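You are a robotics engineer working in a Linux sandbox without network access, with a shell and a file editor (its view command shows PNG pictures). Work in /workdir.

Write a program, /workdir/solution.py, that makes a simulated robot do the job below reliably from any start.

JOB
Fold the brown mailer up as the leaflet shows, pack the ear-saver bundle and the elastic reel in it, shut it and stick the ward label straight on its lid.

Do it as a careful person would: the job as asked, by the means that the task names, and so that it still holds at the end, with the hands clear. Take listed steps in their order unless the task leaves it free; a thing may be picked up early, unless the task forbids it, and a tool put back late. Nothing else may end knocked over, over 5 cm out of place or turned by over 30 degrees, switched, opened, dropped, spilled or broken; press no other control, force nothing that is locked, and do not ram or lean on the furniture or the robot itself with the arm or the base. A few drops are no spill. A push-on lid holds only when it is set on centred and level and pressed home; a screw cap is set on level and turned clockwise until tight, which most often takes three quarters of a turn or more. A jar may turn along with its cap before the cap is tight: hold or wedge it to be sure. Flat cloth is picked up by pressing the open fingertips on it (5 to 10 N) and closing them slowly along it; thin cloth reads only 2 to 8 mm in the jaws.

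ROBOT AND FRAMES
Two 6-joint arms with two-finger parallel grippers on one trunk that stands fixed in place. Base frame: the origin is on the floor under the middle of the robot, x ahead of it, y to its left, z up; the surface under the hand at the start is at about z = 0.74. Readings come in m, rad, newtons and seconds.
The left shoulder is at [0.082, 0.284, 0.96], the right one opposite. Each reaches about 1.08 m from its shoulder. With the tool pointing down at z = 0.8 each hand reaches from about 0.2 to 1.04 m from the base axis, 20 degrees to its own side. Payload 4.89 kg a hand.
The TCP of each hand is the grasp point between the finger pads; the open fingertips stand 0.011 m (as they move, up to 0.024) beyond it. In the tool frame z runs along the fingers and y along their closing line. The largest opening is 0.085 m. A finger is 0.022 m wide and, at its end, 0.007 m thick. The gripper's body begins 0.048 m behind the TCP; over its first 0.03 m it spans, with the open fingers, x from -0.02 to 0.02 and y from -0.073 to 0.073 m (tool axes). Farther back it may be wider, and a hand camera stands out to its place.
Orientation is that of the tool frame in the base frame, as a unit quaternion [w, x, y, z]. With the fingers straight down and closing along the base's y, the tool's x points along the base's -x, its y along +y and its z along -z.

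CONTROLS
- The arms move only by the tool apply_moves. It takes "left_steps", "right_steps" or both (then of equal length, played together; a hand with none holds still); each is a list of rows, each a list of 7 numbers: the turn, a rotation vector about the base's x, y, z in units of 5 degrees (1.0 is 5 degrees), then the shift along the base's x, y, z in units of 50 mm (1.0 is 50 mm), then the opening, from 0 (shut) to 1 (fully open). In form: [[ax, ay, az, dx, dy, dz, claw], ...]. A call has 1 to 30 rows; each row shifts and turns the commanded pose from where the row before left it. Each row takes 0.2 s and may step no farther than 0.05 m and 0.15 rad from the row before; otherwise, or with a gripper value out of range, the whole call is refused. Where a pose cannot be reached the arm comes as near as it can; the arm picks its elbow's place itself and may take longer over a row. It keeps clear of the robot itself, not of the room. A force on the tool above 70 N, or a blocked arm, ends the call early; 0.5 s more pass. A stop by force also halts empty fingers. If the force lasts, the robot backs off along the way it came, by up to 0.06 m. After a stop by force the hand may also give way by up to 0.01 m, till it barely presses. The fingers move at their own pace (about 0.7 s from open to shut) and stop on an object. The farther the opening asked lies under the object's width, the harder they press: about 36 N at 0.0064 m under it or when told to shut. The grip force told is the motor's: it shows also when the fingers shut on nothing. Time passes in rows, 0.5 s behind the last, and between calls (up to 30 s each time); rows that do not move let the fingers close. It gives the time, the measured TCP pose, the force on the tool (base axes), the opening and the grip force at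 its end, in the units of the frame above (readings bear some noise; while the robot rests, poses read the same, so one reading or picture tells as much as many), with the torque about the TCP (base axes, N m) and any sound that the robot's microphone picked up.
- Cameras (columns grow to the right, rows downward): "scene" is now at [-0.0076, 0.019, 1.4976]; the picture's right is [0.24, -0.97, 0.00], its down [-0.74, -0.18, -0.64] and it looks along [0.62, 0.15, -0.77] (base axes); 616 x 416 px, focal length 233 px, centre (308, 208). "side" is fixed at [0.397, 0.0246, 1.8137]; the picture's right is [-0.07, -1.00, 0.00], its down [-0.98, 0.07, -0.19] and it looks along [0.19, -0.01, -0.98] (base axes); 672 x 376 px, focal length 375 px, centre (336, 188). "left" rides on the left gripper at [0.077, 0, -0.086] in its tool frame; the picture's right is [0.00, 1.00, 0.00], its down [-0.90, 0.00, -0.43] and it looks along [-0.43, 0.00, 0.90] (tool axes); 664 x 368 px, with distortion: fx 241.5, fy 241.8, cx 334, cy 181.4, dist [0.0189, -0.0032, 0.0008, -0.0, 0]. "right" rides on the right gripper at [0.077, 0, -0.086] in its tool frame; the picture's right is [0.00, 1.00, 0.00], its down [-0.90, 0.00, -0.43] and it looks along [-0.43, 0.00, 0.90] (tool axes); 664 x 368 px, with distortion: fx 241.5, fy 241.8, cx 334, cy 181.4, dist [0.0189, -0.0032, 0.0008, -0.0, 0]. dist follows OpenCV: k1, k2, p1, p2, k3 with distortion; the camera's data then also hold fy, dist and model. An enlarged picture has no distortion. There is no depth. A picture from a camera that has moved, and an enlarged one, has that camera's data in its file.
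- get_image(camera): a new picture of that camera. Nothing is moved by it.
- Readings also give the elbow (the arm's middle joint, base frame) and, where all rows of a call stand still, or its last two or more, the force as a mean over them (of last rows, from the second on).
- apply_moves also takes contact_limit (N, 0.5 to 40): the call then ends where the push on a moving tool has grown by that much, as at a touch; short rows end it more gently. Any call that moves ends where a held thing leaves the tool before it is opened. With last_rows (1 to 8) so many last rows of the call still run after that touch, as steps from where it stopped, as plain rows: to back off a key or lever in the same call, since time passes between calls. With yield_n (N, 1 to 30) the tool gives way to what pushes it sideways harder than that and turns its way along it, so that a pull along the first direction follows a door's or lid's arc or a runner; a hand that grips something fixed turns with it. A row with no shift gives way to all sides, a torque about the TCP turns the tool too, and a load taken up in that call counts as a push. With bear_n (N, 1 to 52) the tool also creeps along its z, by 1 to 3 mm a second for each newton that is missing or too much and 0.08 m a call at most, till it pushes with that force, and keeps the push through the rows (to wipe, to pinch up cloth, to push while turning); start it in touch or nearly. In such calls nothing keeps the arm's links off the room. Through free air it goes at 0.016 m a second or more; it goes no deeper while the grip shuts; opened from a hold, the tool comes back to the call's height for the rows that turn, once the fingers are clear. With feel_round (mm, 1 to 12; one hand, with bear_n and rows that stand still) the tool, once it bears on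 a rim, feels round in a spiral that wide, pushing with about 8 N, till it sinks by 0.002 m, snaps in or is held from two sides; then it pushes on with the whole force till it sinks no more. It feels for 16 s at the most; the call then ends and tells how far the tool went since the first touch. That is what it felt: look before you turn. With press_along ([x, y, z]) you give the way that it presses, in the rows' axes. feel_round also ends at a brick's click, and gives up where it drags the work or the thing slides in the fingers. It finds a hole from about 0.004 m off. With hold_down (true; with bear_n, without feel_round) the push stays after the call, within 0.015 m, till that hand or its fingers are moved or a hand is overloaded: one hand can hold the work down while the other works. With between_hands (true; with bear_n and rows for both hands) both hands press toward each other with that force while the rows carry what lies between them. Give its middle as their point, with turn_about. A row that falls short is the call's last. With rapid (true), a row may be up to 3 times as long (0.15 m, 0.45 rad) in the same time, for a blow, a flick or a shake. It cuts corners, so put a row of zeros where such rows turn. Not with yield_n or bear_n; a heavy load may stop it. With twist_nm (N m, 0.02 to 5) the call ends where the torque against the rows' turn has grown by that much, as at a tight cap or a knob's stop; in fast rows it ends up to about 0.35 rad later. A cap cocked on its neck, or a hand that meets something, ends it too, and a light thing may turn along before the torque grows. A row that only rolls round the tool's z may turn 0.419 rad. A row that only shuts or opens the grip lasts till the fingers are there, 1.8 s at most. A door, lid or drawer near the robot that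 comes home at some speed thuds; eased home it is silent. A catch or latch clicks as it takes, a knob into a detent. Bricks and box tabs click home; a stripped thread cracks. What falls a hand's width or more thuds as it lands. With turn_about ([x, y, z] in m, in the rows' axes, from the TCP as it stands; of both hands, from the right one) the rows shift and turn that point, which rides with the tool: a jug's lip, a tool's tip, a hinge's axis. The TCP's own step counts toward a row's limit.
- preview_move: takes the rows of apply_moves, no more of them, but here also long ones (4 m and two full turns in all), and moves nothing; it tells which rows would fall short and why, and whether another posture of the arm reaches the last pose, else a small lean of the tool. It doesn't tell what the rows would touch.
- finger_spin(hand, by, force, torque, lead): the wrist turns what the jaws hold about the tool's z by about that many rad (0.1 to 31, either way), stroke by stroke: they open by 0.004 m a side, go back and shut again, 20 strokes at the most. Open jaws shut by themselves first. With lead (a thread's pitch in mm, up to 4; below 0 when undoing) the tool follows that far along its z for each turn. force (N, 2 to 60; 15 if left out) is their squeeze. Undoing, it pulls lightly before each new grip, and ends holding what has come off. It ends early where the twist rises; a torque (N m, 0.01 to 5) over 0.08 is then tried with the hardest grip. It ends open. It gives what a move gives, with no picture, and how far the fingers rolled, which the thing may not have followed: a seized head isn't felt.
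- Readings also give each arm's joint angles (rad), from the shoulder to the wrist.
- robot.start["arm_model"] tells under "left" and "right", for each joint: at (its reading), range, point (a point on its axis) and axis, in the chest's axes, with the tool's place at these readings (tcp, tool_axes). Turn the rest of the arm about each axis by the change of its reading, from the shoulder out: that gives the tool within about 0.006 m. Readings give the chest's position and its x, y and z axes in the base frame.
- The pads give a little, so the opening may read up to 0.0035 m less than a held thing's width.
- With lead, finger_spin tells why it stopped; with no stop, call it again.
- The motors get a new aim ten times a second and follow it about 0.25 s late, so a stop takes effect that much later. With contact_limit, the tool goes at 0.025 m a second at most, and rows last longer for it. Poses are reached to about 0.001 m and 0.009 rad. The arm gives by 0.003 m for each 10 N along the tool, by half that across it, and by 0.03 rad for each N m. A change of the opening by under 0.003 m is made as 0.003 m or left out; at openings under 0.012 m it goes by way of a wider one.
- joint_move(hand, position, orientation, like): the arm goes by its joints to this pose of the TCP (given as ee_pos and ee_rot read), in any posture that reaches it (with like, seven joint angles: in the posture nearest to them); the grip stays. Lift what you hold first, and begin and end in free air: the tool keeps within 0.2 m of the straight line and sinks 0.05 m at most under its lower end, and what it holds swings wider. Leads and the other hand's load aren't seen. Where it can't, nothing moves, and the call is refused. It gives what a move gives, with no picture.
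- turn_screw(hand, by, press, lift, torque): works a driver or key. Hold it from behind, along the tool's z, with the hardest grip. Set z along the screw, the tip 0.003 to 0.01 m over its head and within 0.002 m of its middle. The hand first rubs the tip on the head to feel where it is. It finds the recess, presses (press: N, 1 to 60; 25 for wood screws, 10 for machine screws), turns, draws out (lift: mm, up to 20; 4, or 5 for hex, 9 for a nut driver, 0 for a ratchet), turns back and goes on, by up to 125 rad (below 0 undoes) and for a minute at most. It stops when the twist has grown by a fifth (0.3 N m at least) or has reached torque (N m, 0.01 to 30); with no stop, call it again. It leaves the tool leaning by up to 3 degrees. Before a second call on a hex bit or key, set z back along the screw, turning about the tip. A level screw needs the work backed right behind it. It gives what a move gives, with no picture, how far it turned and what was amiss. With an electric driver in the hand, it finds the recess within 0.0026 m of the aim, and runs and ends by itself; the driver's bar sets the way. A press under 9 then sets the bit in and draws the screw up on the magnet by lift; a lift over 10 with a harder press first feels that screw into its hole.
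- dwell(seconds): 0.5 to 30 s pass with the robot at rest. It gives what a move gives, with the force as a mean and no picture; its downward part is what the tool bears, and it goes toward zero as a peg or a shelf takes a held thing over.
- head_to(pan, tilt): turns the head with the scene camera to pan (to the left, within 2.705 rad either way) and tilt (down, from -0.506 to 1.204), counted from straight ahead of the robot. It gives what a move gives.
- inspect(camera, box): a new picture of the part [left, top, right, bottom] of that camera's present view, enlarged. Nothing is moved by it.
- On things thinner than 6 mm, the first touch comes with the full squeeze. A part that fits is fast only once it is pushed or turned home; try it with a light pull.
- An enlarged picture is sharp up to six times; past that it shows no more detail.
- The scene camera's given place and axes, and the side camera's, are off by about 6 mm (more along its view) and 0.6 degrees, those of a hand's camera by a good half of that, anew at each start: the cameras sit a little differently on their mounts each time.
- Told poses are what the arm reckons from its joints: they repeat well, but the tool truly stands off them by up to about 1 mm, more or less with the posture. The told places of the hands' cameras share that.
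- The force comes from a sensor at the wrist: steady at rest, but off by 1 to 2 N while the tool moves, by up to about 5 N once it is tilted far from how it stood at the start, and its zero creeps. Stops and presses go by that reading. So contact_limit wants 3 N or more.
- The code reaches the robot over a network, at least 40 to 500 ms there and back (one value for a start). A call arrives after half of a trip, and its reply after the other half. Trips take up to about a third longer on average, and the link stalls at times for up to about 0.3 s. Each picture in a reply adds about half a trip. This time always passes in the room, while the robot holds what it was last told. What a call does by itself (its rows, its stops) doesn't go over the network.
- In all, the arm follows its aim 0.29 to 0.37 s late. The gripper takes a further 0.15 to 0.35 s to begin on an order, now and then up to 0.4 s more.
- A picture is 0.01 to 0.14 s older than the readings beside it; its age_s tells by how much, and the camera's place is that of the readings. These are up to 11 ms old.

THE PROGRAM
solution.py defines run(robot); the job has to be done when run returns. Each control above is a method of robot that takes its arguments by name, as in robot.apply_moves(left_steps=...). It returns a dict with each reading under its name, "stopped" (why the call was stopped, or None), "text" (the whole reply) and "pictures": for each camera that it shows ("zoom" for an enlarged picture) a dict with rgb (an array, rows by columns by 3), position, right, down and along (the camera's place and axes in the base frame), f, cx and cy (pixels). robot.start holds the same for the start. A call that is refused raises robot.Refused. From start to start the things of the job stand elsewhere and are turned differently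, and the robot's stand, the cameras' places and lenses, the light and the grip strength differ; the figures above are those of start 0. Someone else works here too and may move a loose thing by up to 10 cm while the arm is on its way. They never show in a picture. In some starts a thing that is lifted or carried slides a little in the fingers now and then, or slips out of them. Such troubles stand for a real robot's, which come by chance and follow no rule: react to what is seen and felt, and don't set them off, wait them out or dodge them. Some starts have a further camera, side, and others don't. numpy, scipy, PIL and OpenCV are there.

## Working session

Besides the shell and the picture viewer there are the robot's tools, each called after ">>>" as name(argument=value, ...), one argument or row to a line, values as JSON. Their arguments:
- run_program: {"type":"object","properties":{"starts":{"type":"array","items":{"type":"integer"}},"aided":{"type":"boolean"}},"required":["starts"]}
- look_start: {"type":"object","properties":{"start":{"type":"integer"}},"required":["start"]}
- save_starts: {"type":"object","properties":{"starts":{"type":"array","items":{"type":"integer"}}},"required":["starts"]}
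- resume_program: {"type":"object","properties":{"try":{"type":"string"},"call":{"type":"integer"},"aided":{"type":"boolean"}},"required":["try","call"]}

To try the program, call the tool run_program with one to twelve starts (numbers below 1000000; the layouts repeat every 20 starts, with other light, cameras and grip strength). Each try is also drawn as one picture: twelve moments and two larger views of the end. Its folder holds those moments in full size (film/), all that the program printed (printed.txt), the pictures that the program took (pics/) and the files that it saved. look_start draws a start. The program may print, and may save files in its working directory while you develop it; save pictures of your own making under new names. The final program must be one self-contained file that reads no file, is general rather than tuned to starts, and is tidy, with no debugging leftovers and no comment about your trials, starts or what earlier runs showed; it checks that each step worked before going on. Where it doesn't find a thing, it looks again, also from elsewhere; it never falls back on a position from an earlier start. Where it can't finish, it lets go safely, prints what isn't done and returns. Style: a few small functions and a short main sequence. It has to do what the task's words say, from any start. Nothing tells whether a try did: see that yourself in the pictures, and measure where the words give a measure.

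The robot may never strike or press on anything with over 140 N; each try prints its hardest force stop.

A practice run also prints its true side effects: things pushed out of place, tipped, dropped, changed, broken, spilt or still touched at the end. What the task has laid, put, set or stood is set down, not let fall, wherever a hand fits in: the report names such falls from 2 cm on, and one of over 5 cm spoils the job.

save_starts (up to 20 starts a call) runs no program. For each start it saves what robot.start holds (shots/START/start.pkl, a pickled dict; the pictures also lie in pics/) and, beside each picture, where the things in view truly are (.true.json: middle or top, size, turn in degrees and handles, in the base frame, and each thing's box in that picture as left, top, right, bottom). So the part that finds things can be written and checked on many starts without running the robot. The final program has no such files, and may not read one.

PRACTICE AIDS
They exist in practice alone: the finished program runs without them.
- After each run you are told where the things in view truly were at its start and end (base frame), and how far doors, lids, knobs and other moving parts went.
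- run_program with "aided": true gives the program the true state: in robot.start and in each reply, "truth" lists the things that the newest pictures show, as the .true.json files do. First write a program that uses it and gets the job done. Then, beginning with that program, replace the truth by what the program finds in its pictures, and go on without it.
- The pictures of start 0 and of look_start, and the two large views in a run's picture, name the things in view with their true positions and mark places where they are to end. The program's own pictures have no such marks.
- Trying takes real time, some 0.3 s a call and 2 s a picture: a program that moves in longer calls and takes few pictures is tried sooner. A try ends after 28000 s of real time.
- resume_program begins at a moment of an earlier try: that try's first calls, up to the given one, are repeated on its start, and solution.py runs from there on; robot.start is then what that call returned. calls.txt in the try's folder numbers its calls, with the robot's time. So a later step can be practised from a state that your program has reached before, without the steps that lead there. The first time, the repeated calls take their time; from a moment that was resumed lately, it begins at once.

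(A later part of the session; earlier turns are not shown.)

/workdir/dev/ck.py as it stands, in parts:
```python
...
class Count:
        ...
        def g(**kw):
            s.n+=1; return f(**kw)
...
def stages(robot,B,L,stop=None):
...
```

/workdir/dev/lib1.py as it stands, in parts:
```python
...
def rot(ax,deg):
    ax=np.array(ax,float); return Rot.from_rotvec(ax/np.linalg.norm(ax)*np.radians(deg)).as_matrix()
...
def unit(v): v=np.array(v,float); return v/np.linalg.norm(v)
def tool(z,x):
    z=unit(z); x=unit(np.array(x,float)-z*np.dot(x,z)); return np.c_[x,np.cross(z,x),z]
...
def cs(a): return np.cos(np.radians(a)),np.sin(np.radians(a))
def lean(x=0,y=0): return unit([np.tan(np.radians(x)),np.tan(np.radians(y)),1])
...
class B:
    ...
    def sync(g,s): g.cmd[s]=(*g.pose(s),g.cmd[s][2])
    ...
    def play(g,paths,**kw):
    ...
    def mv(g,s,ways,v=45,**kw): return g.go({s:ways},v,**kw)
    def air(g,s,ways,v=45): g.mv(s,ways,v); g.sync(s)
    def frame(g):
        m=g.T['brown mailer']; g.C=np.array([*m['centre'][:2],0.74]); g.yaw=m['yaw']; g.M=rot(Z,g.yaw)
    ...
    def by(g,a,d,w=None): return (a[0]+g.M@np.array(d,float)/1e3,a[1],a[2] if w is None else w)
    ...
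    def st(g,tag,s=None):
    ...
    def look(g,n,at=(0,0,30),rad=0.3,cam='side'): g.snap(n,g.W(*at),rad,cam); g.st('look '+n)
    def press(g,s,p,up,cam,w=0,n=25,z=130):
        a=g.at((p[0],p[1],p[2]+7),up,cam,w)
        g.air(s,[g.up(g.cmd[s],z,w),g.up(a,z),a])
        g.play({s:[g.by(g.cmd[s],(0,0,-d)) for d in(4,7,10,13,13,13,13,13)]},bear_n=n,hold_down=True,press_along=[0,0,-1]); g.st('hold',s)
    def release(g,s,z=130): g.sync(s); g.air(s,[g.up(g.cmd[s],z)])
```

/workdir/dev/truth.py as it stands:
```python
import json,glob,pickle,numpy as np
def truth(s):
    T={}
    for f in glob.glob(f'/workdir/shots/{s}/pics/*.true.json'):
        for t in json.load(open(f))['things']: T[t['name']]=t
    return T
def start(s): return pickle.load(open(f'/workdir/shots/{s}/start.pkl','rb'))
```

>>> run_program(
  starts=[4,24,44,64],
  aided=true,
)

```text
start 4: the program ran to its end; ended at 53 s after 19 calls; force stops 0; side effects: sp mailer right inner is still touched; picture: runs/011_start4/film.png
truly, at the start (base frame, m): brown mailer middle [0.655, 0.111, 0.741], turned -67.0 degrees; ear-saver bundle middle [0.416, 0.267, 0.749], turned -156.0 degrees; brown mailer inside top [0.659, 0.113, 0.743], turned -67.0 degrees; elastic reel middle [0.516, 0.424, 0.749], turned -49.0 degrees; ward label middle [0.894, -0.133, 0.815], turned -76.0 degrees; brown mailer left inner wall middle [0.576, 0.3, 0.741], turned to 0.0 degrees (shut 90.0, open 0.0); brown mailer left wall top middle [0.59, 0.268, 0.741], turned to 0.0 degrees (shut 90.0, open 0.0); brown mailer left outer wall middle [0.603, 0.236, 0.741], turned to -0.0 degrees (shut 90.0, open 0.0); brown mailer left back ear middle [0.687, 0.26, 0.741], turned to 0.0 degrees (shut 90.0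, open 0.0); brown mailer right front ear middle [0.623, -0.037, 0.741], turned to -0.0 degrees (shut 90.0, open 0.0); brown mailer left front ear middle [0.527, 0.193, 0.741], turned to -0.0 degrees (shut 90.0, open 0.0); brown mailer left lid wing middle [0.772, 0.285, 0.741], turned to 0.0 degrees (shut 90.0, open 0.0); brown mailer right wall top middle [0.72, -0.046, 0.741], turned to 0.0 degrees (shut 90.0, open 0.0); brown mailer right outer wall middle [0.707, -0.013, 0.741], turned to -0.0 degrees (shut 90.0, open 0.0); brown mailer front wall middle [0.574, 0.078, 0.741], turned to 0.0 degrees (shut 90.0, open 0.0); brown mailer right inner wall middle [0.733, -0.077, 0.741], turned to 0.0 degrees (shut 90.0, open 0.0)
truly, at the end (base frame, m): brown mailer middle [0.656, 0.111, 0.742], turned -67.0 degrees; ear-saver bundle middle [0.416, 0.267, 0.749], turned -156.0 degrees; brown mailer inside top [0.66, 0.113, 0.743], turned -67.0 degrees; elastic reel middle [0.516, 0.424, 0.749], turned -49.0 degrees; ward label middle [0.894, -0.133, 0.815], turned -76.0 degrees; brown mailer right inner wall middle [0.734, -0.077, 0.741], turned to 0.6 degrees (shut 90.0, open 0.0); brown mailer right wall top middle [0.721, -0.046, 0.741], turned to -0.4 degrees (shut 90.0, open 0.0); brown mailer right outer wall middle [0.708, -0.013, 0.742], turned to -0.3 degrees (shut 90.0, open 0.0); brown mailer right back ear middle [0.784, 0.029, 0.742], turned to 0.0 degrees (shut 90.0, open 0.0); brown mailer right front ear middle [0.624, -0.037, 0.742], turned to -0.0 degrees (shut 90.0, open 0.0); brown mailer tuck flap middle [0.893, 0.21, 0.742], turned to 0.9 degrees (shut 90.0, open 0.0); brown mailer lid middle [0.817, 0.178, 0.742], turned to 0.1 degrees (shut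 90.0, open 0.0); brown mailer right lid wing middle [0.861, 0.072, 0.742], turned to -0.0 degrees (shut 90.0, open 0.0); brown mailer back wall middle [0.737, 0.145, 0.742], turned to -0.1 degrees (shut 90.0, open 0.0); brown mailer left lid wing middle [0.773, 0.285, 0.742], turned to 0.0 degrees (shut 90.0, open 0.0); label feeder middle [0.941, -0.121, 0.777], turned -76.0 degrees
truly, parts that move: brown mailer left inner wall turns from 90 (shut) to 0 (open) degrees: 0 at the start, 0 to 0 on the way, -0 at the end; brown mailer left wall top turns from 90 (shut) to 0 (open) degrees: 0 at the start, 0 to 0 on the way, -0 at the end; brown mailer left outer wall turns from 90 (shut) to 0 (open) degrees: -0 at the start, -0 to -0 on the way, 0 at the end; brown mailer left back ear turns from 90 (shut) to 0 (open) degrees: 0 at the start, 0 to 0 on the way, 0 at the end; brown mailer right front ear turns from 90 (shut) to 0 (open) degrees: -0 at the start, -0 to -0 on the way, -0 at the end; brown mailer left front ear turns from 90 (shut) to 0 (open) degrees: -0 at the start, -0 to -0 on the way, 0 at the end; brown mailer left lid wing turns from 90 (shut) to 0 (open) degrees: 0 at the start, 0 to 0 on the way, 0 at the end; brown mailer right wall top turns from 90 (shut) to 0 (open) degrees: 0 at the start, -0.4 to 0 on the way, -0.4 at the end

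start 24: the program ran to its end; ended at 46 s after 19 calls; force stops 0; side effects: sp mailer right inner is still touched; picture: runs/011_start24/film.png
truly, at the start (base frame, m): brown mailer middle [0.655, 0.111, 0.741], turned -67.0 degrees; ear-saver bundle middle [0.416, 0.267, 0.749], turned -156.0 degrees; brown mailer inside top [0.659, 0.113, 0.743], turned -67.0 degrees; elastic reel middle [0.516, 0.423, 0.749], turned -49.0 degrees; ward label middle [0.894, -0.134, 0.815], turned -76.0 degrees; brown mailer left inner wall middle [0.577, 0.3, 0.741], turned to 0.0 degrees (shut 90.0, open 0.0); brown mailer right front ear middle [0.623, -0.038, 0.741], turned to -0.0 degrees (shut 90.0, open 0.0); brown mailer left wall top middle [0.59, 0.268, 0.741], turned to 0.0 degrees (shut 90.0, open 0.0); brown mailer left outer wall middle [0.603, 0.236, 0.741], turned to -0.0 degrees (shut 90.0, open 0.0); brown mailer front wall middle [0.574, 0.077, 0.741], turned to 0.0 degrees (shut 90.0, open 0.0); brown mailer right outer wall middle [0.707, -0.014, 0.741], turned to -0.0 degrees (shut 90.0, open 0.0); brown mailer left front ear middle [0.527, 0.193, 0.741], turned to -0.0 degrees (shut 90.0, open 0.0); brown mailer right wall top middle [0.72, -0.046, 0.741], turned to 0.0 degrees (shut 90.0, open 0.0); brown mailer left back ear middle [0.687, 0.26, 0.741], turned to 0.0 degrees (shut 90.0, open 0.0); brown mailer right inner wall middle [0.733, -0.077, 0.741], turned to 0.0 degrees (shut 90.0, open 0.0); brown mailer right back ear middle [0.783, 0.029, 0.741], turned to 0.0 degrees (shut 90.0, open 0.0)
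truly, at the end (base frame, m): brown mailer middle [0.656, 0.111, 0.742], turned -67.0 degrees; ear-saver bundle middle [0.416, 0.267, 0.749], turned -156.0 degrees; brown mailer inside top [0.66, 0.113, 0.743], turned -67.0 degrees; elastic reel middle [0.516, 0.423, 0.749], turned -49.0 degrees; ward label middle [0.894, -0.134, 0.815], turned -76.0 degrees; brown mailer right inner wall middle [0.736, -0.077, 0.741], turned to 0.6 degrees (shut 90.0, open 0.0); brown mailer right wall top middle [0.723, -0.045, 0.741], turned to -0.5 degrees (shut 90.0, open 0.0); brown mailer right outer wall middle [0.709, -0.013, 0.742], turned to -0.1 degrees (shut 90.0, open 0.0); brown mailer right back ear middle [0.785, 0.03, 0.742], turned to 0.0 degrees (shut 90.0, open 0.0); brown mailer right front ear middle [0.625, -0.038, 0.742], turned to 0.0 degrees (shut 90.0, open 0.0); brown mailer tuck flap middle [0.893, 0.212, 0.743], turned to 1.0 degrees (shut 90.0, open 0.0); brown mailer lid middle [0.817, 0.179, 0.742], turned to 0.6 degrees (shut 90.0, open 0.0); brown mailer right lid wing middle [0.862, 0.073, 0.742], turned to -0.0 degrees (shut 90.0, open 0.0); brown mailer back wall middle [0.737, 0.146, 0.742], turned to -0.1 degrees (shut 90.0, open 0.0); brown mailer left lid wing middle [0.772, 0.286, 0.742], turned to -0.0 degrees (shut 90.0, open 0.0); label feeder middle [0.94, -0.122, 0.777], turned -76.0 degrees
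truly, parts that move: brown mailer left inner wall turns from 90 (shut) to 0 (open) degrees: 0 at the start, 0 to 0 on the way, -0 at the end; brown mailer right front ear turns from 90 (shut) to 0 (open) degrees: -0 at the start, -0 to -0 on the way, 0 at the end; brown mailer left wall top turns from 90 (shut) to 0 (open) degrees: 0 at the start, 0 to 0 on the way, -0 at the end; brown mailer left outer wall turns from 90 (shut) to 0 (open) degrees: -0 at the start, -0 to -0 on the way, 0 at the end; brown mailer front wall turns from 90 (shut) to 0 (open) degrees: 0 at the start, 0 to 12.3 on the way, 0.1 at the end; brown mailer right outer wall turns from 90 (shut) to 0 (open) degrees: -0 at the start, -0.1 to -0 on the way, -0.1 at the end; brown mailer left front ear turns from 90 (shut) to 0 (open) degrees: -0 at the start, -0 to -0 on the way, 0 at the end; brown mailer right wall top turns from 90 (shut) to 0 (open) degrees: 0 at the start, -0.5 to 0 on the way, -0.5 at the end

start 44: the program ran to its end; ended at 38 s after 15 calls; force stops 0; side effects: sp mailer right inner is still touched; picture: runs/011_start44/film.png
truly, at the start (base frame, m): brown mailer middle [0.655, 0.111, 0.741], turned -67.0 degrees; ear-saver bundle middle [0.416, 0.267, 0.749], turned -156.0 degrees; brown mailer inside top [0.659, 0.113, 0.743], turned -67.0 degrees; elastic reel middle [0.516, 0.423, 0.749], turned -49.0 degrees; ward label middle [0.894, -0.134, 0.815], turned -76.0 degrees; brown mailer left inner wall middle [0.577, 0.3, 0.741], turned to 0.0 degrees (shut 90.0, open 0.0); brown mailer left wall top middle [0.59, 0.268, 0.741], turned to 0.0 degrees (shut 90.0, open 0.0); brown mailer left back ear middle [0.687, 0.26, 0.741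], turned to 0.0 degrees (shut 90.0, open 0.0); brown mailer left outer wall middle [0.603, 0.236, 0.741], turned to -0.0 degrees (shut 90.0, open 0.0); brown mailer left lid wing middle [0.772, 0.285, 0.741], turned to 0.0 degrees (shut 90.0, open 0.0); brown mailer right front ear middle [0.623, -0.038, 0.741], turned to -0.0 degrees (shut 90.0, open 0.0); brown mailer left front ear middle [0.527, 0.193, 0.741], turned to -0.0 degrees (shut 90.0, open 0.0); leaflet middle [0.937, 0.394, 0.873], turned -45.0 degrees; small stock carton middle [0.735, 0.651, 0.785], turned -45.0 degrees; brown mailer right inner wall middle [0.733, -0.077, 0.741], turned to 0.0 degrees (shut 90.0, open 0.0); brown mailer right wall top middle [0.72, -0.046, 0.741], turned to 0.0 degrees (shut 90.0, open 0.0)
truly, at the end (base frame, m): brown mailer middle [0.657, 0.112, 0.742], turned -67.0 degrees; ear-saver bundle middle [0.416, 0.267, 0.749], turned -156.0 degrees; brown mailer inside top [0.661, 0.114, 0.743], turned -67.0 degrees; elastic reel middle [0.516, 0.423, 0.749], turned -49.0 degrees; ward label middle [0.894, -0.134, 0.815], turned -76.0 degrees; brown mailer right inner wall middle [0.737, -0.076, 0.741], turned to 0.4 degrees (shut 90.0, open 0.0); brown mailer right wall top middle [0.723, -0.044, 0.741], turned to -0.3 degrees (shut 90.0, open 0.0); brown mailer right outer wall middle [0.71, -0.012, 0.742], turned to -0.0 degrees (shut 90.0, open 0.0); brown mailer right back ear middle [0.786, 0.031, 0.742], turned to 0.0 degrees (shut 90.0, open 0.0); brown mailer right front ear middle [0.626, -0.037, 0.742], turned to -0.0 degrees (shut 90.0, open 0.0); brown mailer tuck flap middle [0.894, 0.212, 0.742], turned to 0.0 degrees (shut 90.0, open 0.0); brown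 mailer lid middle [0.818, 0.18, 0.742], turned to -0.0 degrees (shut 90.0, open 0.0); brown mailer right lid wing middle [0.863, 0.074, 0.742], turned to 0.0 degrees (shut 90.0, open 0.0); leaflet middle [0.937, 0.394, 0.873], turned -45.0 degrees; label feeder middle [0.94, -0.122, 0.777], turned -76.0 degrees; brown mailer back wall middle [0.738, 0.146, 0.742], turned to -0.0 degrees (shut 90.0, open 0.0)
truly, parts that move: brown mailer left inner wall turns from 90 (shut) to 0 (open) degrees: 0 at the start, 0 to 0 on the way, -0 at the end; brown mailer left wall top turns from 90 (shut) to 0 (open) degrees: 0 at the start, 0 to 0 on the way, -0 at the end; brown mailer left back ear turns from 90 (shut) to 0 (open) degrees: 0 at the start, 0 to 0 on the way, 0 at the end; brown mailer left outer wall turns from 90 (shut) to 0 (open) degrees: -0 at the start, -0 to -0 on the way, 0 at the end; brown mailer left lid wing turns from 90 (shut) to 0 (open) degrees: 0 at the start, 0 to 0 on the way, 0 at the end; brown mailer right front ear turns from 90 (shut) to 0 (open) degrees: -0 at the start, -0 to -0 on the way, -0 at the end; brown mailer left front ear turns from 90 (shut) to 0 (open) degrees: -0 at the start, -0 to -0 on the way, 0 at the end; brown mailer right inner wall turns from 90 (shut) to 0 (open) degrees: 0 at the start, 0 to 0.4 on the way, 0.4 at the end

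start 64: the program ran to its end; ended at 38 s after 15 calls; force stops 0; side effects: sp mailer right inner is still touched; picture: runs/011_start64/film.png
truly, at the start (base frame, m): brown mailer middle [0.655, 0.111, 0.741], turned -67.0 degrees; ear-saver bundle middle [0.416, 0.267, 0.749], turned -156.0 degrees; brown mailer inside top [0.659, 0.113, 0.743], turned -67.0 degrees; elastic reel middle [0.516, 0.423, 0.749], turned -49.0 degrees; ward label middle [0.894, -0.134, 0.815], turned -76.0 degrees; brown mailer right front ear middle [0.623, -0.038, 0.741], turned to -0.0 degrees (shut 90.0, open 0.0); brown mailer left inner wall middle [0.577, 0.3, 0.741], turned to 0.0 degrees (shut 90.0, open 0.0); brown mailer left wall top middle [0.59, 0.268, 0.741], turned to 0.0 degrees (shut 90.0, open 0.0); brown mailer right inner wall middle [0.733, -0.077, 0.741], turned to 0.0 degrees (shut 90.0, open 0.0); brown mailer right wall top middle [0.72, -0.046, 0.741], turned to 0.0 degrees (shut 90.0, open 0.0); brown mailer right outer wall middle [0.707, -0.014, 0.741], turned to -0.0 degrees (shut 90.0, open 0.0); brown mailer left back ear middle [0.687, 0.26, 0.741], turned to 0.0 degrees (shut 90.0, open 0.0); brown mailer left outer wall middle [0.603, 0.236, 0.741], turned to -0.0 degrees (shut 90.0, open 0.0); small stock carton middle [0.735, 0.651, 0.785], turned -45.0 degrees; brown mailer left lid wing middle [0.772, 0.285, 0.741], turned to 0.0 degrees (shut 90.0, open 0.0); brown mailer front wall middle [0.574, 0.077, 0.741], turned to 0.0 degrees (shut 90.0, open 0.0)
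truly, at the end (base frame, m): brown mailer middle [0.657, 0.112, 0.742], turned -67.0 degrees; ear-saver bundle middle [0.416, 0.267, 0.749], turned -156.0 degrees; brown mailer inside top [0.661, 0.113, 0.743], turned -67.0 degrees; elastic reel middle [0.516, 0.423, 0.749], turned -49.0 degrees; ward label middle [0.894, -0.134, 0.815], turned -76.0 degrees; brown mailer right inner wall middle [0.737, -0.076, 0.741], turned to 0.3 degrees (shut 90.0, open 0.0); brown mailer right wall top middle [0.724, -0.045, 0.741], turned to -0.3 degrees (shut 90.0, open 0.0); brown mailer right outer wall middle [0.71, -0.013, 0.742], turned to -0.0 degrees (shut 90.0, open 0.0); brown mailer right back ear middle [0.786, 0.031, 0.742], turned to 0.0 degrees (shut 90.0, open 0.0); brown mailer right front ear middle [0.626, -0.037, 0.742], turned to -0.0 degrees (shut 90.0, open 0.0); brown mailer tuck flap middle [0.894, 0.212, 0.742], turned to -0.0 degrees (shut 90.0, open 0.0); brown mailer lid middle [0.818, 0.18, 0.742], turned to -0.0 degrees (shut 90.0, open 0.0); brown mailer right lid wing middle [0.863, 0.074, 0.742], turned to 0.0 degrees (shut 90.0, open 0.0); leaflet middle [0.937, 0.394, 0.873], turned -45.0 degrees; label feeder middle [0.94, -0.122, 0.777], turned -76.0 degrees; brown mailer back wall middle [0.738, 0.146, 0.742], turned to 0.0 degrees (shut 90.0, open 0.0)
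truly, parts that move: brown mailer right front ear turns from 90 (shut) to 0 (open) degrees: -0 at the start, -0 to -0 on the way, -0 at the end; brown mailer left inner wall turns from 90 (shut) to 0 (open) degrees: 0 at the start, 0 to 0 on the way, -0 at the end; brown mailer left wall top turns from 90 (shut) to 0 (open) degrees: 0 at the start, 0 to 0 on the way, -0 at the end; brown mailer right inner wall turns from 90 (shut) to 0 (open) degrees: 0 at the start, 0 to 0.3 on the way, 0.3 at the end; brown mailer right wall top turns from 90 (shut) to 0 (open) degrees: 0 at the start, -0.3 to 0 on the way, -0.3 at the end; brown mailer right outer wall turns from 90 (shut) to 0 (open) degrees: -0 at the start, -0 to 0.2 on the way, -0 at the end; brown mailer left back ear turns from 90 (shut) to 0 (open) degrees: 0 at the start, 0 to 0 on the way, 0 at the end; brown mailer left outer wall turns from 90 (shut) to 0 (open) degrees: -0 at the start, -0 to 0.2 on the way, 0.2 at the end
```

```bash
/workdir/dev/lg
```

```text
## 011_start24
hold tip[-24.5 24.3 4.5] e[0.0 0.0 0.0] F[-0.5 -10.7 41.1] w0  box(0 0 1 0 0)
look a   box(0 0 1 0 0)
push tip[32.0 -93.5 2.0] e[-0.0 -0.9 0.6] F[-0.6 -4.7 2.9] w51  box(0 0 1 0 0)
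bear tip[32.0 -93.0 1.8] e[0.0 0.0 0.0] F[0.7 -8.4 3.1] w52  box(0 1 1 0 0)
16 tip[32.3 -90.3 16.3] e[0.0 0.0 0.0] F[1.7 -9.0 -2.2] w51 fw=12 box(0 1 1 0 0)
50 tip[31.9 -66.1 54.4] e[-0.1 2.4 2.4] F[-1.7 -1.2 -0.8] w50  box(1 2 1 0 0)
off tip[31.2 -105.5 133.3] e[0.0 0.0 0.0] F[-0.9 -0.5 -1.6] w50  box(1 2 1 0 0)
== front call 10 t=25.4 wall=69
hold tip[202.5 1.2 4.1] e[0.0 0.0 0.0] F[-4.9 -6.1 40.7] w74  box(0 0 2 0 0)
look b   box(0 0 2 0 0)
push tip[39.4 259.7 2.7] e[-0.7 1.6 1.3] F[0.3 2.7 3.3] w51  box(0 0 2 0 0)
bear tip[39.3 259.2 2.7] e[0.0 0.0 0.0] F[0.9 5.3 2.9] w52  box(1 -0 2 0 0)
16 tip[39.5 250.5 63.8] e[0.0 0.0 0.0] F[0.2 0.6 0.0] w50 tf=1 box(1 -1 2 0 0)
SHORT ['left hand out of reach, approached as far as the arm can: row 4 (row 4: joint 3 at its end (1 is at the shoulder); short by 0.016 m and 0.052 rad)']
.py", line 59, in mv
    def mv(g,s,ways,v=45,**kw): return g.go({s:ways},v,**kw)
                                       ~~~~^^^^^^^^^^^^^^^^^
  File "solution.py", line 58, in go
    def go(g,hw,v=45,wr=0.14,**kw): return g.play({s:g.interp(g.cmd[s],w,v,wr) for s,w in hw.items()},**kw)
                                           ~~~~~~^^^^^^^^^^^^^^^^^^^^^^^^^^^^^^^^^^^^^^^^^^^^^^^^^^^^^^^^^^
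  File "solution.py", line 48, in play
    g.p('SHORT',[l for l in r['text'].split('\n') if 'short' in l or 'reach' in l or 'row' in l]); g.sync(s); raise Short()
                                                                                                              ^^^^^^^^^^^^^
<run_path>.Short
## 011_start4
hold tip[-24.5 24.6 3.7] e[0.0 0.0 0.0] F[-3.0 -8.3 41.4] w0  box(0 0 1 0 0)
look a   box(0 0 1 0 0)
push tip[31.7 -93.4 2.8] e[-0.3 -0.9 1.4] F[1.4 -3.7 4.2] w51  box(0 0 1 0 0)
bear tip[31.8 -93.1 2.8] e[0.0 0.0 0.0] F[1.3 -5.2 4.5] w52  box(0 1 1 0 0)
16 tip[31.7 -89.8 18.3] e[0.0 0.0 0.0] F[0.5 0.2 0.1] w50  box(0 1 1 0 0)
50 tip[32.3 -69.2 52.5] e[0.3 -0.6 0.6] F[1.4 0.6 -0.9] w50  box(0 1 1 0 0)
off tip[32.1 -109.4 131.1] e[0.0 0.0 0.0] F[1.1 0.8 -0.9] w50  box(0 1 1 0 0)
== front call 10 t=29.3 wall=82
hold tip[203.6 2.3 4.4] e[0.0 0.0 0.0] F[-4.7 -7.4 39.9] w79  box(0 0 2 0 0)
look b   box(0 0 2 0 0)
push tip[39.9 260.0 1.9] e[-0.1 2.0 0.6] F[-0.1 5.2 3.1] w51  box(0 0 2 0 0)
bear tip[39.9 260.4 2.0] e[0.0 0.0 0.0] F[-0.2 3.9 3.7] w50  box(0 0 2 0 0)
16 tip[40.0 252.5 63.2] e[0.0 0.0 0.0] F[-0.0 -0.1 -0.5] w50 riw=1 tf=1 box(0 0 2 0 0)
SHORT ['left hand out of reach, approached as far as the arm can: row 4 (row 4: joint 3 at its end (1 is at the shoulder); short by 0.014 m and 0.035 rad)']
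.py", line 59, in mv
    def mv(g,s,ways,v=45,**kw): return g.go({s:ways},v,**kw)
                                       ~~~~^^^^^^^^^^^^^^^^^
  File "solution.py", line 58, in go
    def go(g,hw,v=45,wr=0.14,**kw): return g.play({s:g.interp(g.cmd[s],w,v,wr) for s,w in hw.items()},**kw)
                                           ~~~~~~^^^^^^^^^^^^^^^^^^^^^^^^^^^^^^^^^^^^^^^^^^^^^^^^^^^^^^^^^^
  File "solution.py", line 48, in play
    g.p('SHORT',[l for l in r['text'].split('\n') if 'short' in l or 'reach' in l or 'row' in l]); g.sync(s); raise Short()
                                                                                                              ^^^^^^^^^^^^^
<run_path>.Short
## 011_start44
hold tip[-24.8 25.0 4.4] e[0.0 0.0 0.0] F[-3.8 -8.3 41.4] w0  box(0 0 1 0 0)
look a   box(0 0 1 0 0)
push tip[31.8 -125.1 -0.1] e[-0.3 -1.2 0.9] F[-0.3 -4.2 4.1] w0  box(0 0 1 0 0)
bear tip[32.1 -123.8 0.3] e[0.0 0.0 0.0] F[1.2 -11.0 6.7] w0  box(0 0 1 0 0)
16 tip[32.7 -120.2 13.7] e[0.0 0.0 0.0] F[2.8 -11.2 -1.6] w0 fw=13 box(-0 2 1 0 0)
50 tip[31.5 -93.3 41.6] e[-0.5 3.7 2.4] F[0.0 -0.2 -0.9] w0  box(-0 2 1 0 0)
off tip[30.4 -133.6 130.2] e[0.0 0.0 0.0] F[-0.1 -0.1 -0.6] w0  box(-0 2 1 0 0)
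== front call 10 t=25.9 wall=73
hold tip[203.7 2.4 4.5] e[0.0 0.0 0.0] F[-2.9 -6.2 40.7] w75  box(0 0 2 0 0)
look b   box(0 0 2 0 0)
SHORT ['left hand out of reach, approached as far as the arm can: row 13 (row 13: the arm is stretched; short by 0.005 m and 0.017 rad)']
.py", line 59, in mv
    def mv(g,s,ways,v=45,**kw): return g.go({s:ways},v,**kw)
                                       ~~~~^^^^^^^^^^^^^^^^^
  File "solution.py", line 58, in go
    def go(g,hw,v=45,wr=0.14,**kw): return g.play({s:g.interp(g.cmd[s],w,v,wr) for s,w in hw.items()},**kw)
                                           ~~~~~~^^^^^^^^^^^^^^^^^^^^^^^^^^^^^^^^^^^^^^^^^^^^^^^^^^^^^^^^^^
  File "solution.py", line 48, in play
    g.p('SHORT',[l for l in r['text'].split('\n') if 'short' in l or 'reach' in l or 'row' in l]); g.sync(s); raise Short()
                                                                                                              ^^^^^^^^^^^^^
<run_path>.Short
## 011_start64
hold tip[-24.1 24.1 4.2] e[0.0 0.0 0.0] F[-1.8 -6.9 41.3] w0  box(0 0 1 0 0)
look a   box(0 0 1 0 0)
push tip[31.9 -129.5 0.6] e[-0.1 -1.0 1.6] F[-0.0 -7.3 5.7] w0  box(0 0 1 0 0)
bear tip[31.9 -129.3 0.6] e[0.0 0.0 0.0] F[1.5 -10.5 6.4] w0  box(0 0 1 0 0)
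16 tip[32.6 -126.6 13.5] e[0.0 0.0 0.0] F[2.9 -9.5 -2.4] w0 fw=12 box(1 2 1 0 0)
50 tip[31.7 -98.1 41.0] e[-0.2 3.2 3.3] F[0.8 -0.1 0.2] w0  box(-0 2 1 0 0)
off tip[31.1 -138.8 129.6] e[0.0 0.0 0.0] F[0.8 0.2 0.4] w0  box(-0 2 1 0 0)
== front call 10 t=25.0 wall=75
hold tip[203.2 2.4 4.8] e[0.0 0.0 0.0] F[-4.7 -6.3 39.6] w79  box(0 0 2 0 0)
look b   box(0 0 2 0 0)
SHORT ['left hand out of reach, approached as far as the arm can: row 8 (row 8: joint 3 at its end (1 is at the shoulder); short by 0.007 m and 0.017 rad)']
.py", line 59, in mv
    def mv(g,s,ways,v=45,**kw): return g.go({s:ways},v,**kw)
                                       ~~~~^^^^^^^^^^^^^^^^^
  File "solution.py", line 58, in go
    def go(g,hw,v=45,wr=0.14,**kw): return g.play({s:g.interp(g.cmd[s],w,v,wr) for s,w in hw.items()},**kw)
                                           ~~~~~~^^^^^^^^^^^^^^^^^^^^^^^^^^^^^^^^^^^^^^^^^^^^^^^^^^^^^^^^^^
  File "solution.py", line 48, in play
    g.p('SHORT',[l for l in r['text'].split('\n') if 'short' in l or 'reach' in l or 'row' in l]); g.sync(s); raise Short()
                                                                                                              ^^^^^^^^^^^^^
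<run_path>.Short
```

```bash
cd /workdir
ls runs/011_start4 runs/011_start4/pics runs/010_start36/pics; python - <<'EOF'
import json,glob,numpy as np,cv2
from PIL import Image
def rect(f,C,yaw,x0,x1,y0,y1,s=2.5,z=0.743):
    c=json.load(open(f[:-4]+'.json')); im=np.array(Image.open(f).convert('RGB'))
    X,Y=np.meshgrid(np.arange(x0,x1,1/s),np.arange(y1,y0,-1/s)); a=np.radians(yaw)
    P=np.stack([C[0]+(X*np.cos(a)-Y*np.sin(a))/1e3,C[1]+(X*np.sin(a)+Y*np.cos(a))/1e3,X*0+z],-1)-c['position']
    d=P@np.array(c['along']); u=c['cx']+c['f']*(P@np.array(c['right']))/d; v=c['cy']+c['f']*(P@np.array(c['down']))/d
    o=cv2.remap(im,u.astype('f'),v.astype('f'),cv2.INTER_CUBIC)
    for x in range(int(np.ceil(x0/20))*20,x1,20):
        for y in range(int(np.ceil(y0/20))*20,y1,20): cv2.circle(o,(int((x-x0)*s),int((y1-y)*s)),1 if x%100 or y%100 else 3,(0,0,255),-1)
    return o
fs=sorted(glob.glob('runs/011_start4/pics/*zoom*.png')); print(fs)
Image.fromarray(rect(fs[-1],(0.655,0.111),-67,-170,170,40,300,3)).save('/tmp/a.png')
EOF
```

```text
runs/010_start36/pics:
000_left.json
000_left.png
000_right.json
000_right.png
000_scene.json
000_scene.png
000_side.json
000_side.png
004_zoom.json
004_zoom.png
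024_zoom.json
024_zoom.png
036_zoom.json
036_zoom.png

runs/011_start4:
a.png
b.png
calls.txt
ck_front.pkl
film
film.png
log.txt
pics
printed.txt
solution.py

runs/011_start4/pics:
000_left.json
000_left.png
000_right.json
000_right.png
000_scene.json
000_scene.png
000_side.json
000_side.png
004_zoom.json
004_zoom.png
019_zoom.json
019_zoom.png
['runs/011_start4/pics/004_zoom.png', 'runs/011_start4/pics/019_zoom.png']
```

View /tmp/a.png

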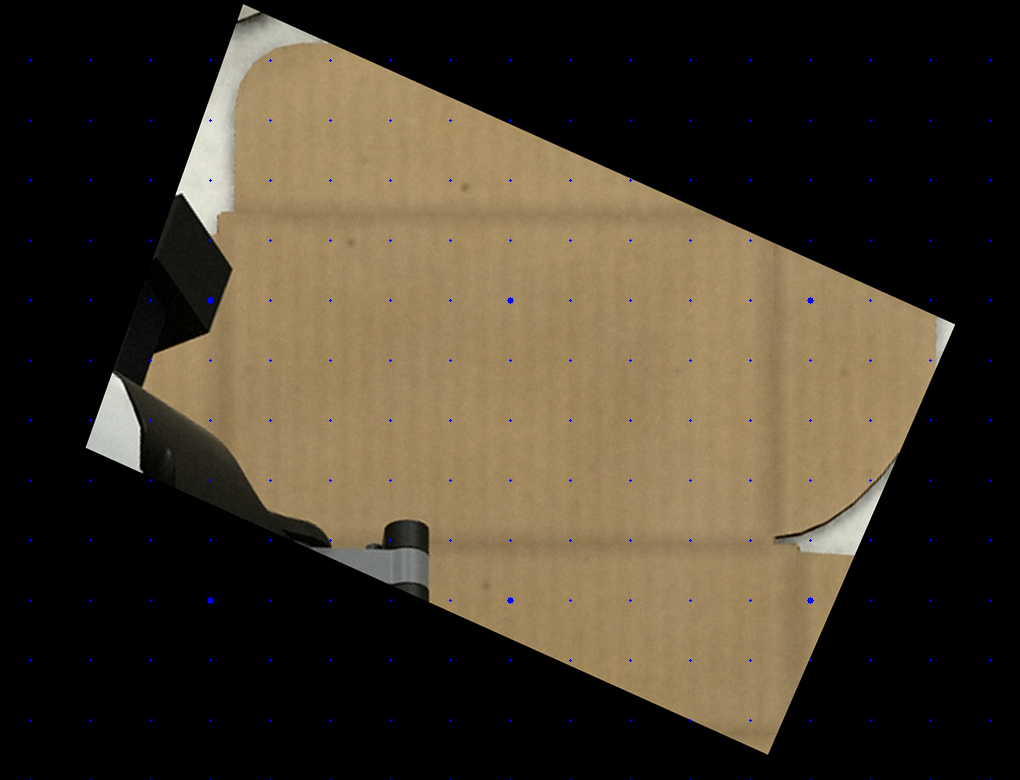

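```bash
cd /workdir; cat > dev/rect.py <<'EOF'
import json,glob,numpy as np,cv2
from PIL import Image
def rect(f,C,yaw,x0,x1,y0,y1,s=2.5,z=0.743):
    c=json.load(open(f[:-4]+'.json')); im=np.array(Image.open(f).convert('RGB'))
    X,Y=np.meshgrid(np.arange(x0,x1,1/s),np.arange(y1,y0,-1/s)); a=np.radians(yaw)
    P=np.stack([C[0]+(X*np.cos(a)-Y*np.sin(a))/1e3,C[1]+(X*np.sin(a)+Y*np.cos(a))/1e3,X*0+z],-1)-c['position']
    d=P@np.array(c['along']); u=c['cx']+c['f']*(P@np.array(c['right']))/d; v=c['cy']+c['f']*(P@np.array(c['down']))/d
    o=cv2.remap(im,u.astype('f'),v.astype('f'),cv2.INTER_CUBIC)
    for x in range(int(np.ceil(x0/20))*20,x1,20):
        for y in range(int(np.ceil(y0/20))*20,y1,20): cv2.circle(o,(int((x-x0)*s),int((y1-y)*s)),1 if x%100 or y%100 else 3,(0,0,255),-1)
    return o
EOF
cd dev; python -c "
from rect import *
a=rect('../runs/010_start36/pics/024_zoom.png',(0.597,-0.006),-34,-170,170,40,300,2)
b=rect('../runs/010_start36/pics/036_zoom.png',(0.597,-0.006),-34,-250,250,-130,130,2)
o=np.zeros((1040,1000,3),'u1'); o[:520,160:840]=a; o[520:]=b
Image.fromarray(o).save('/tmp/a.png')"
```

```text
(no output)
```

View /tmp/a.png

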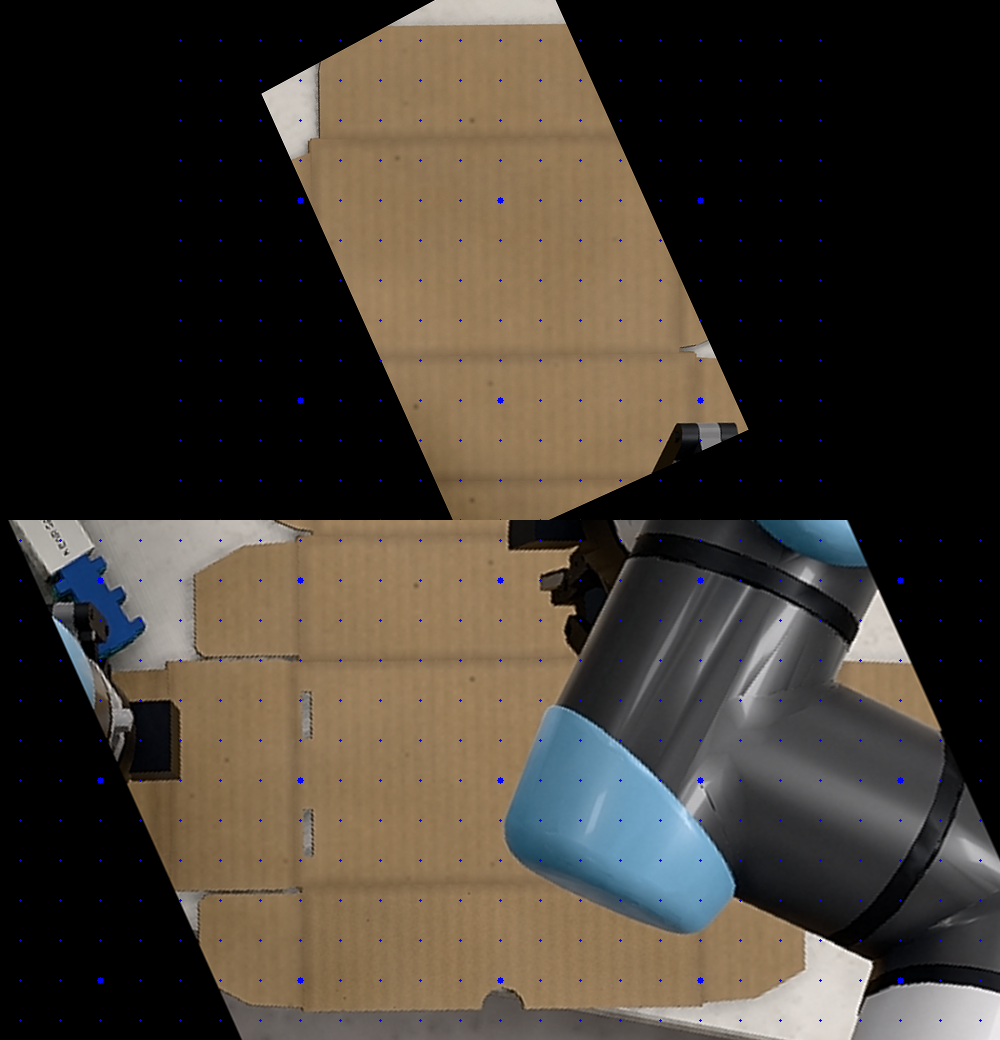

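```bash
cd /workdir/dev; python -c "
from rect import *
from truth import *
import os
m=truth(1)['brown mailer']; print(m['centre'],m['yaw'])
fs=[f for f in sorted(glob.glob('../runs/00[2-3]_start1/pics/*.png')) if 'zoom' in f or 'side' in f]
best=[]
for f in fs:
    o=rect(f,m['centre'],m['yaw'],60,170,110,290,1).astype(int); br=((o[...,0]-o[...,2])>30).mean(); c=json.load(open(f[:-4]+'.json')); best.append((br*(c['f']>700),c['f'],f))
best.sort(reverse=True); print(best[:4])
f=best[0][2]
Image.fromarray(rect(f,m['centre'],m['yaw'],-250,250,-130,300,2)).save('/tmp/a.png')"
```

```text
[0.607, -0.133, 0.741] -45.0
[(np.float64(0.9844949494949495), 735.7, '../runs/003_start1/pics/012_zoom.png'), (np.float64(0.9766161616161616), 903.3, '../runs/002_start1/pics/005_zoom.png'), (np.float64(0.8366666666666667), 1765.6, '../runs/002_start1/pics/006_zoom.png'), (np.float64(0.0007070707070707071), 2157.9, '../runs/002_start1/pics/004_zoom.png')]
```

View /tmp/a.png

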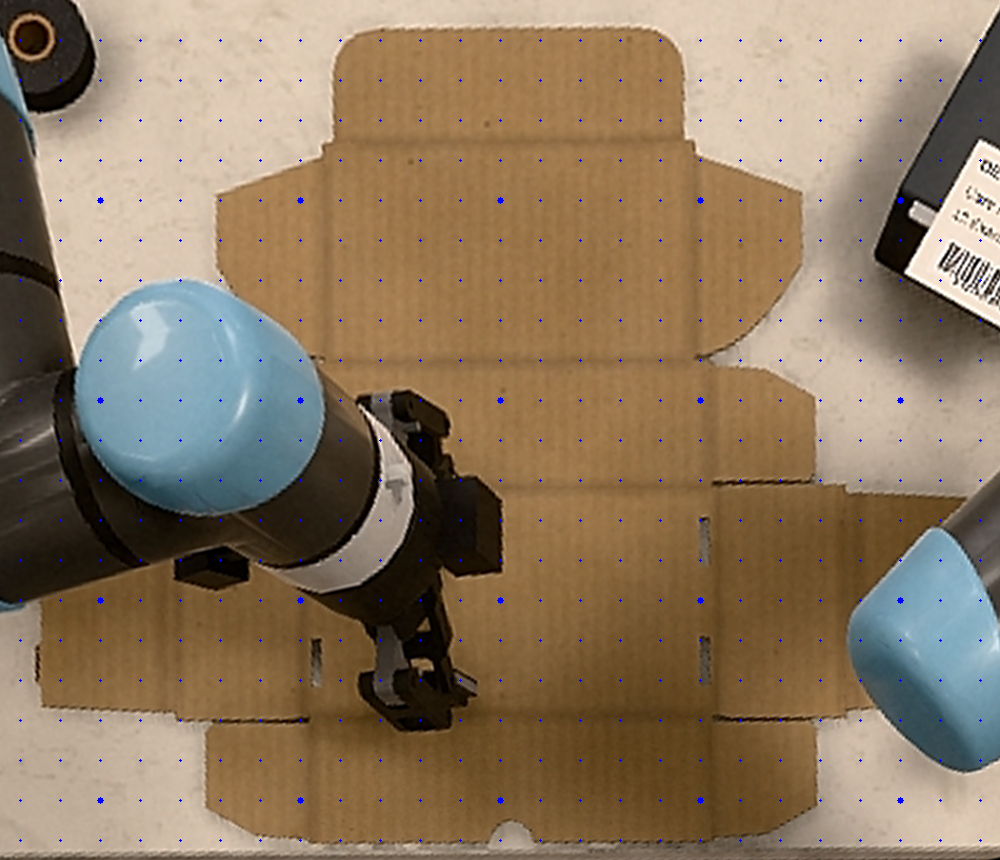

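```bash
cd /workdir/dev; cat > f2.py <<'EOF'
def vec(g,v): return list(map(float,g.M@unit(v)))
def raise_flap(g,s,hinge,d,R0,n_edge,cam,force,step):
    """hinge point, outward direction d, radius of the edge, outward normal of the edge"""
    d=np.array(d,float); h=np.array(hinge,float); ne=unit(n_edge)
    def arc(a,r=R0,dz=0,back=0):
        c,k=cs(a); return g.at(h+d*r*c+Z*(r*k+dz)+ne*(6.5+back),Z,cam)
    a0=arc(0,dz=7,back=6)
    g.air(s,[g.up(g.cmd[s],150,0),g.up(a0,150),a0])
    g.mv(s,[arc(0,dz=-1,back=6),arc(0,dz=-1,back=2),arc(0,dz=-1,back=-1.5)],4); g.st('push',s)
    g.play({s:[g.cmd[s]]*5},bear_n=force[0],press_along=vec(g,-ne)); g.st('bear',s)
    for (a1,a2),f in zip(((0,22),(22,46)),force):
        off=g.cmd[s][0]-arc(a1)[0]; n=int(np.radians(a2-a1)*R0/step)+1
        A=np.linspace(a1,a2,n+1)[1:] if a1 else np.r_[0.25,0.6,np.arange(1.2,n+0.3)]*a2/(n+.2)
        c,k=cs((a1+a2)/2)
        g.play({s:[(arc(a)[0]+off,*arc(a)[1:]) for a in A]},bear_n=f,press_along=vec(g,-ne*c-Z*k)); g.st(a2,s)
    g.p('off',((g.cmd[s][0]-arc(46)[0])@g.M*1e3).round(1))
    return arc
def front(g,s=-1):
    g.frame(); g.press(-s,(-s*25,24,3),lean(-s*35),(-s,0,0),n=42); g.look('a',(0,-90,0),0.1)
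    arc=raise_flap(g,s,(s*32,-56.5,0),(0,-1,0),62.8,(0,-1,0),(s,0,0),(18,9),3)
    g.mv(s,[arc(55,59),arc(65,55),arc(78,50),arc(92,46)],8); g.st(92,s); g.sync(s)
    P=lambda y,z:g.at((s*32,y,z),Z,(s,0,0))
    g.mv(s,[P(-45,41),P(-30,33),P(-22,22),P(-20,12)],12); g.st(168,s)
    g.air(s,[P(-24,35),P(-40,70),P(-60,110),P(-60,150)],25); g.st('off',s)
def back(g,s=-1):
    g.release(-s); g.frame(); g.press(-s,(-s*203,0,3),lean(-s*20),(-s,0,0),70,42); g.look('b',(0,150,0),0.12)
    ne=np.array([-s*0.33,0.944,0]); cam=rot(Z,-s*-19.3)@np.array([s,0,0])
    cam=np.cross(ne,Z)*s
    arc=raise_flap(g,s,(-s*112,56.5,0),(0,1,0),158.5,ne,cam,(6,5),6)
    g.mv(s,[arc(55,155),arc(64,150),arc(72,144)],15); g.st(72,s); g.sync(s)
    def P(x,a,r): c,k=cs(a); return g.at((x,56.5+8+r*c,r*k),Z,(s,0,0))
    g.mv(s,[P(-s*80,80,144),P(-s*40,90,144),P(0,102,140),P(0,115,120),P(0,128,100),P(0,140,80)],25); g.st(140,s)
    g.mv(s,[P(0,148,60),P(0,155,55),P(0,160,55)],8); g.st(160,s)
    g.air(s,[P(0,140,80),P(0,125,110),P(0,115,150),g.at((s*60,-60,170),Z,(s,0,0)),g.at((s*170,-60,170),Z,(s,0,0))],25); g.st('off',s)
    g.look('c')
def hold_base(g,s): g.press(s,(s*45,-5,3),lean(s*22,-12),(s*.5,-1,0),0,30,z=120)
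def ear(g,s,f,amax=155):
    def at(a,rho=34,gap=0):
        c,n=cs(a); d=np.array([s*c,-f*n,0]); N=np.array([s*n,f*c,0])
        up=unit((s*0.75,-f*0.2*max(0,a-60)/95,0.66)); R=tool(-up,(0,-1,0))
        sup=11*abs(R[:,0]@N)+7*abs(R[:,1]@N)
        return g.at(np.array([s*100,f*56.5,13])+rho*d+(1.5+sup+gap)*N,up,(0,-1,0))
    p0=at(0,gap=16)
    g.air(s,[g.by(p0,(s*60,0,60)),p0]); g.st('at ear',s)
    g.mv(s,[at(a) for a in(0,10,20,32,45,60,75,90)],12); g.st(90,s)
    g.mv(s,[at(a) for a in np.linspace(105,amax,5)],12); g.st(amax,s)
    p=at(90,gap=12); g.air(s,[at(130),at(105),p,g.by(p,(s*70,0,60))],25); g.st('off',s)
def ears(g,s):
    g.release(-s); g.frame(); hold_base(g,-s); g.look('d%d'%s,(s*100,0,30),0.12)
    ear(g,s,-1); ear(g,s,1); g.look('e%d'%s,(s*100,0,30),0.12)
def run(robot):
    stages(robot,B,[('front',front),('back',back),('earsL',lambda g:ears(g,-1))])
EOF
./mk lib1.py ck.py f2.py
```

```text
(no output)
```

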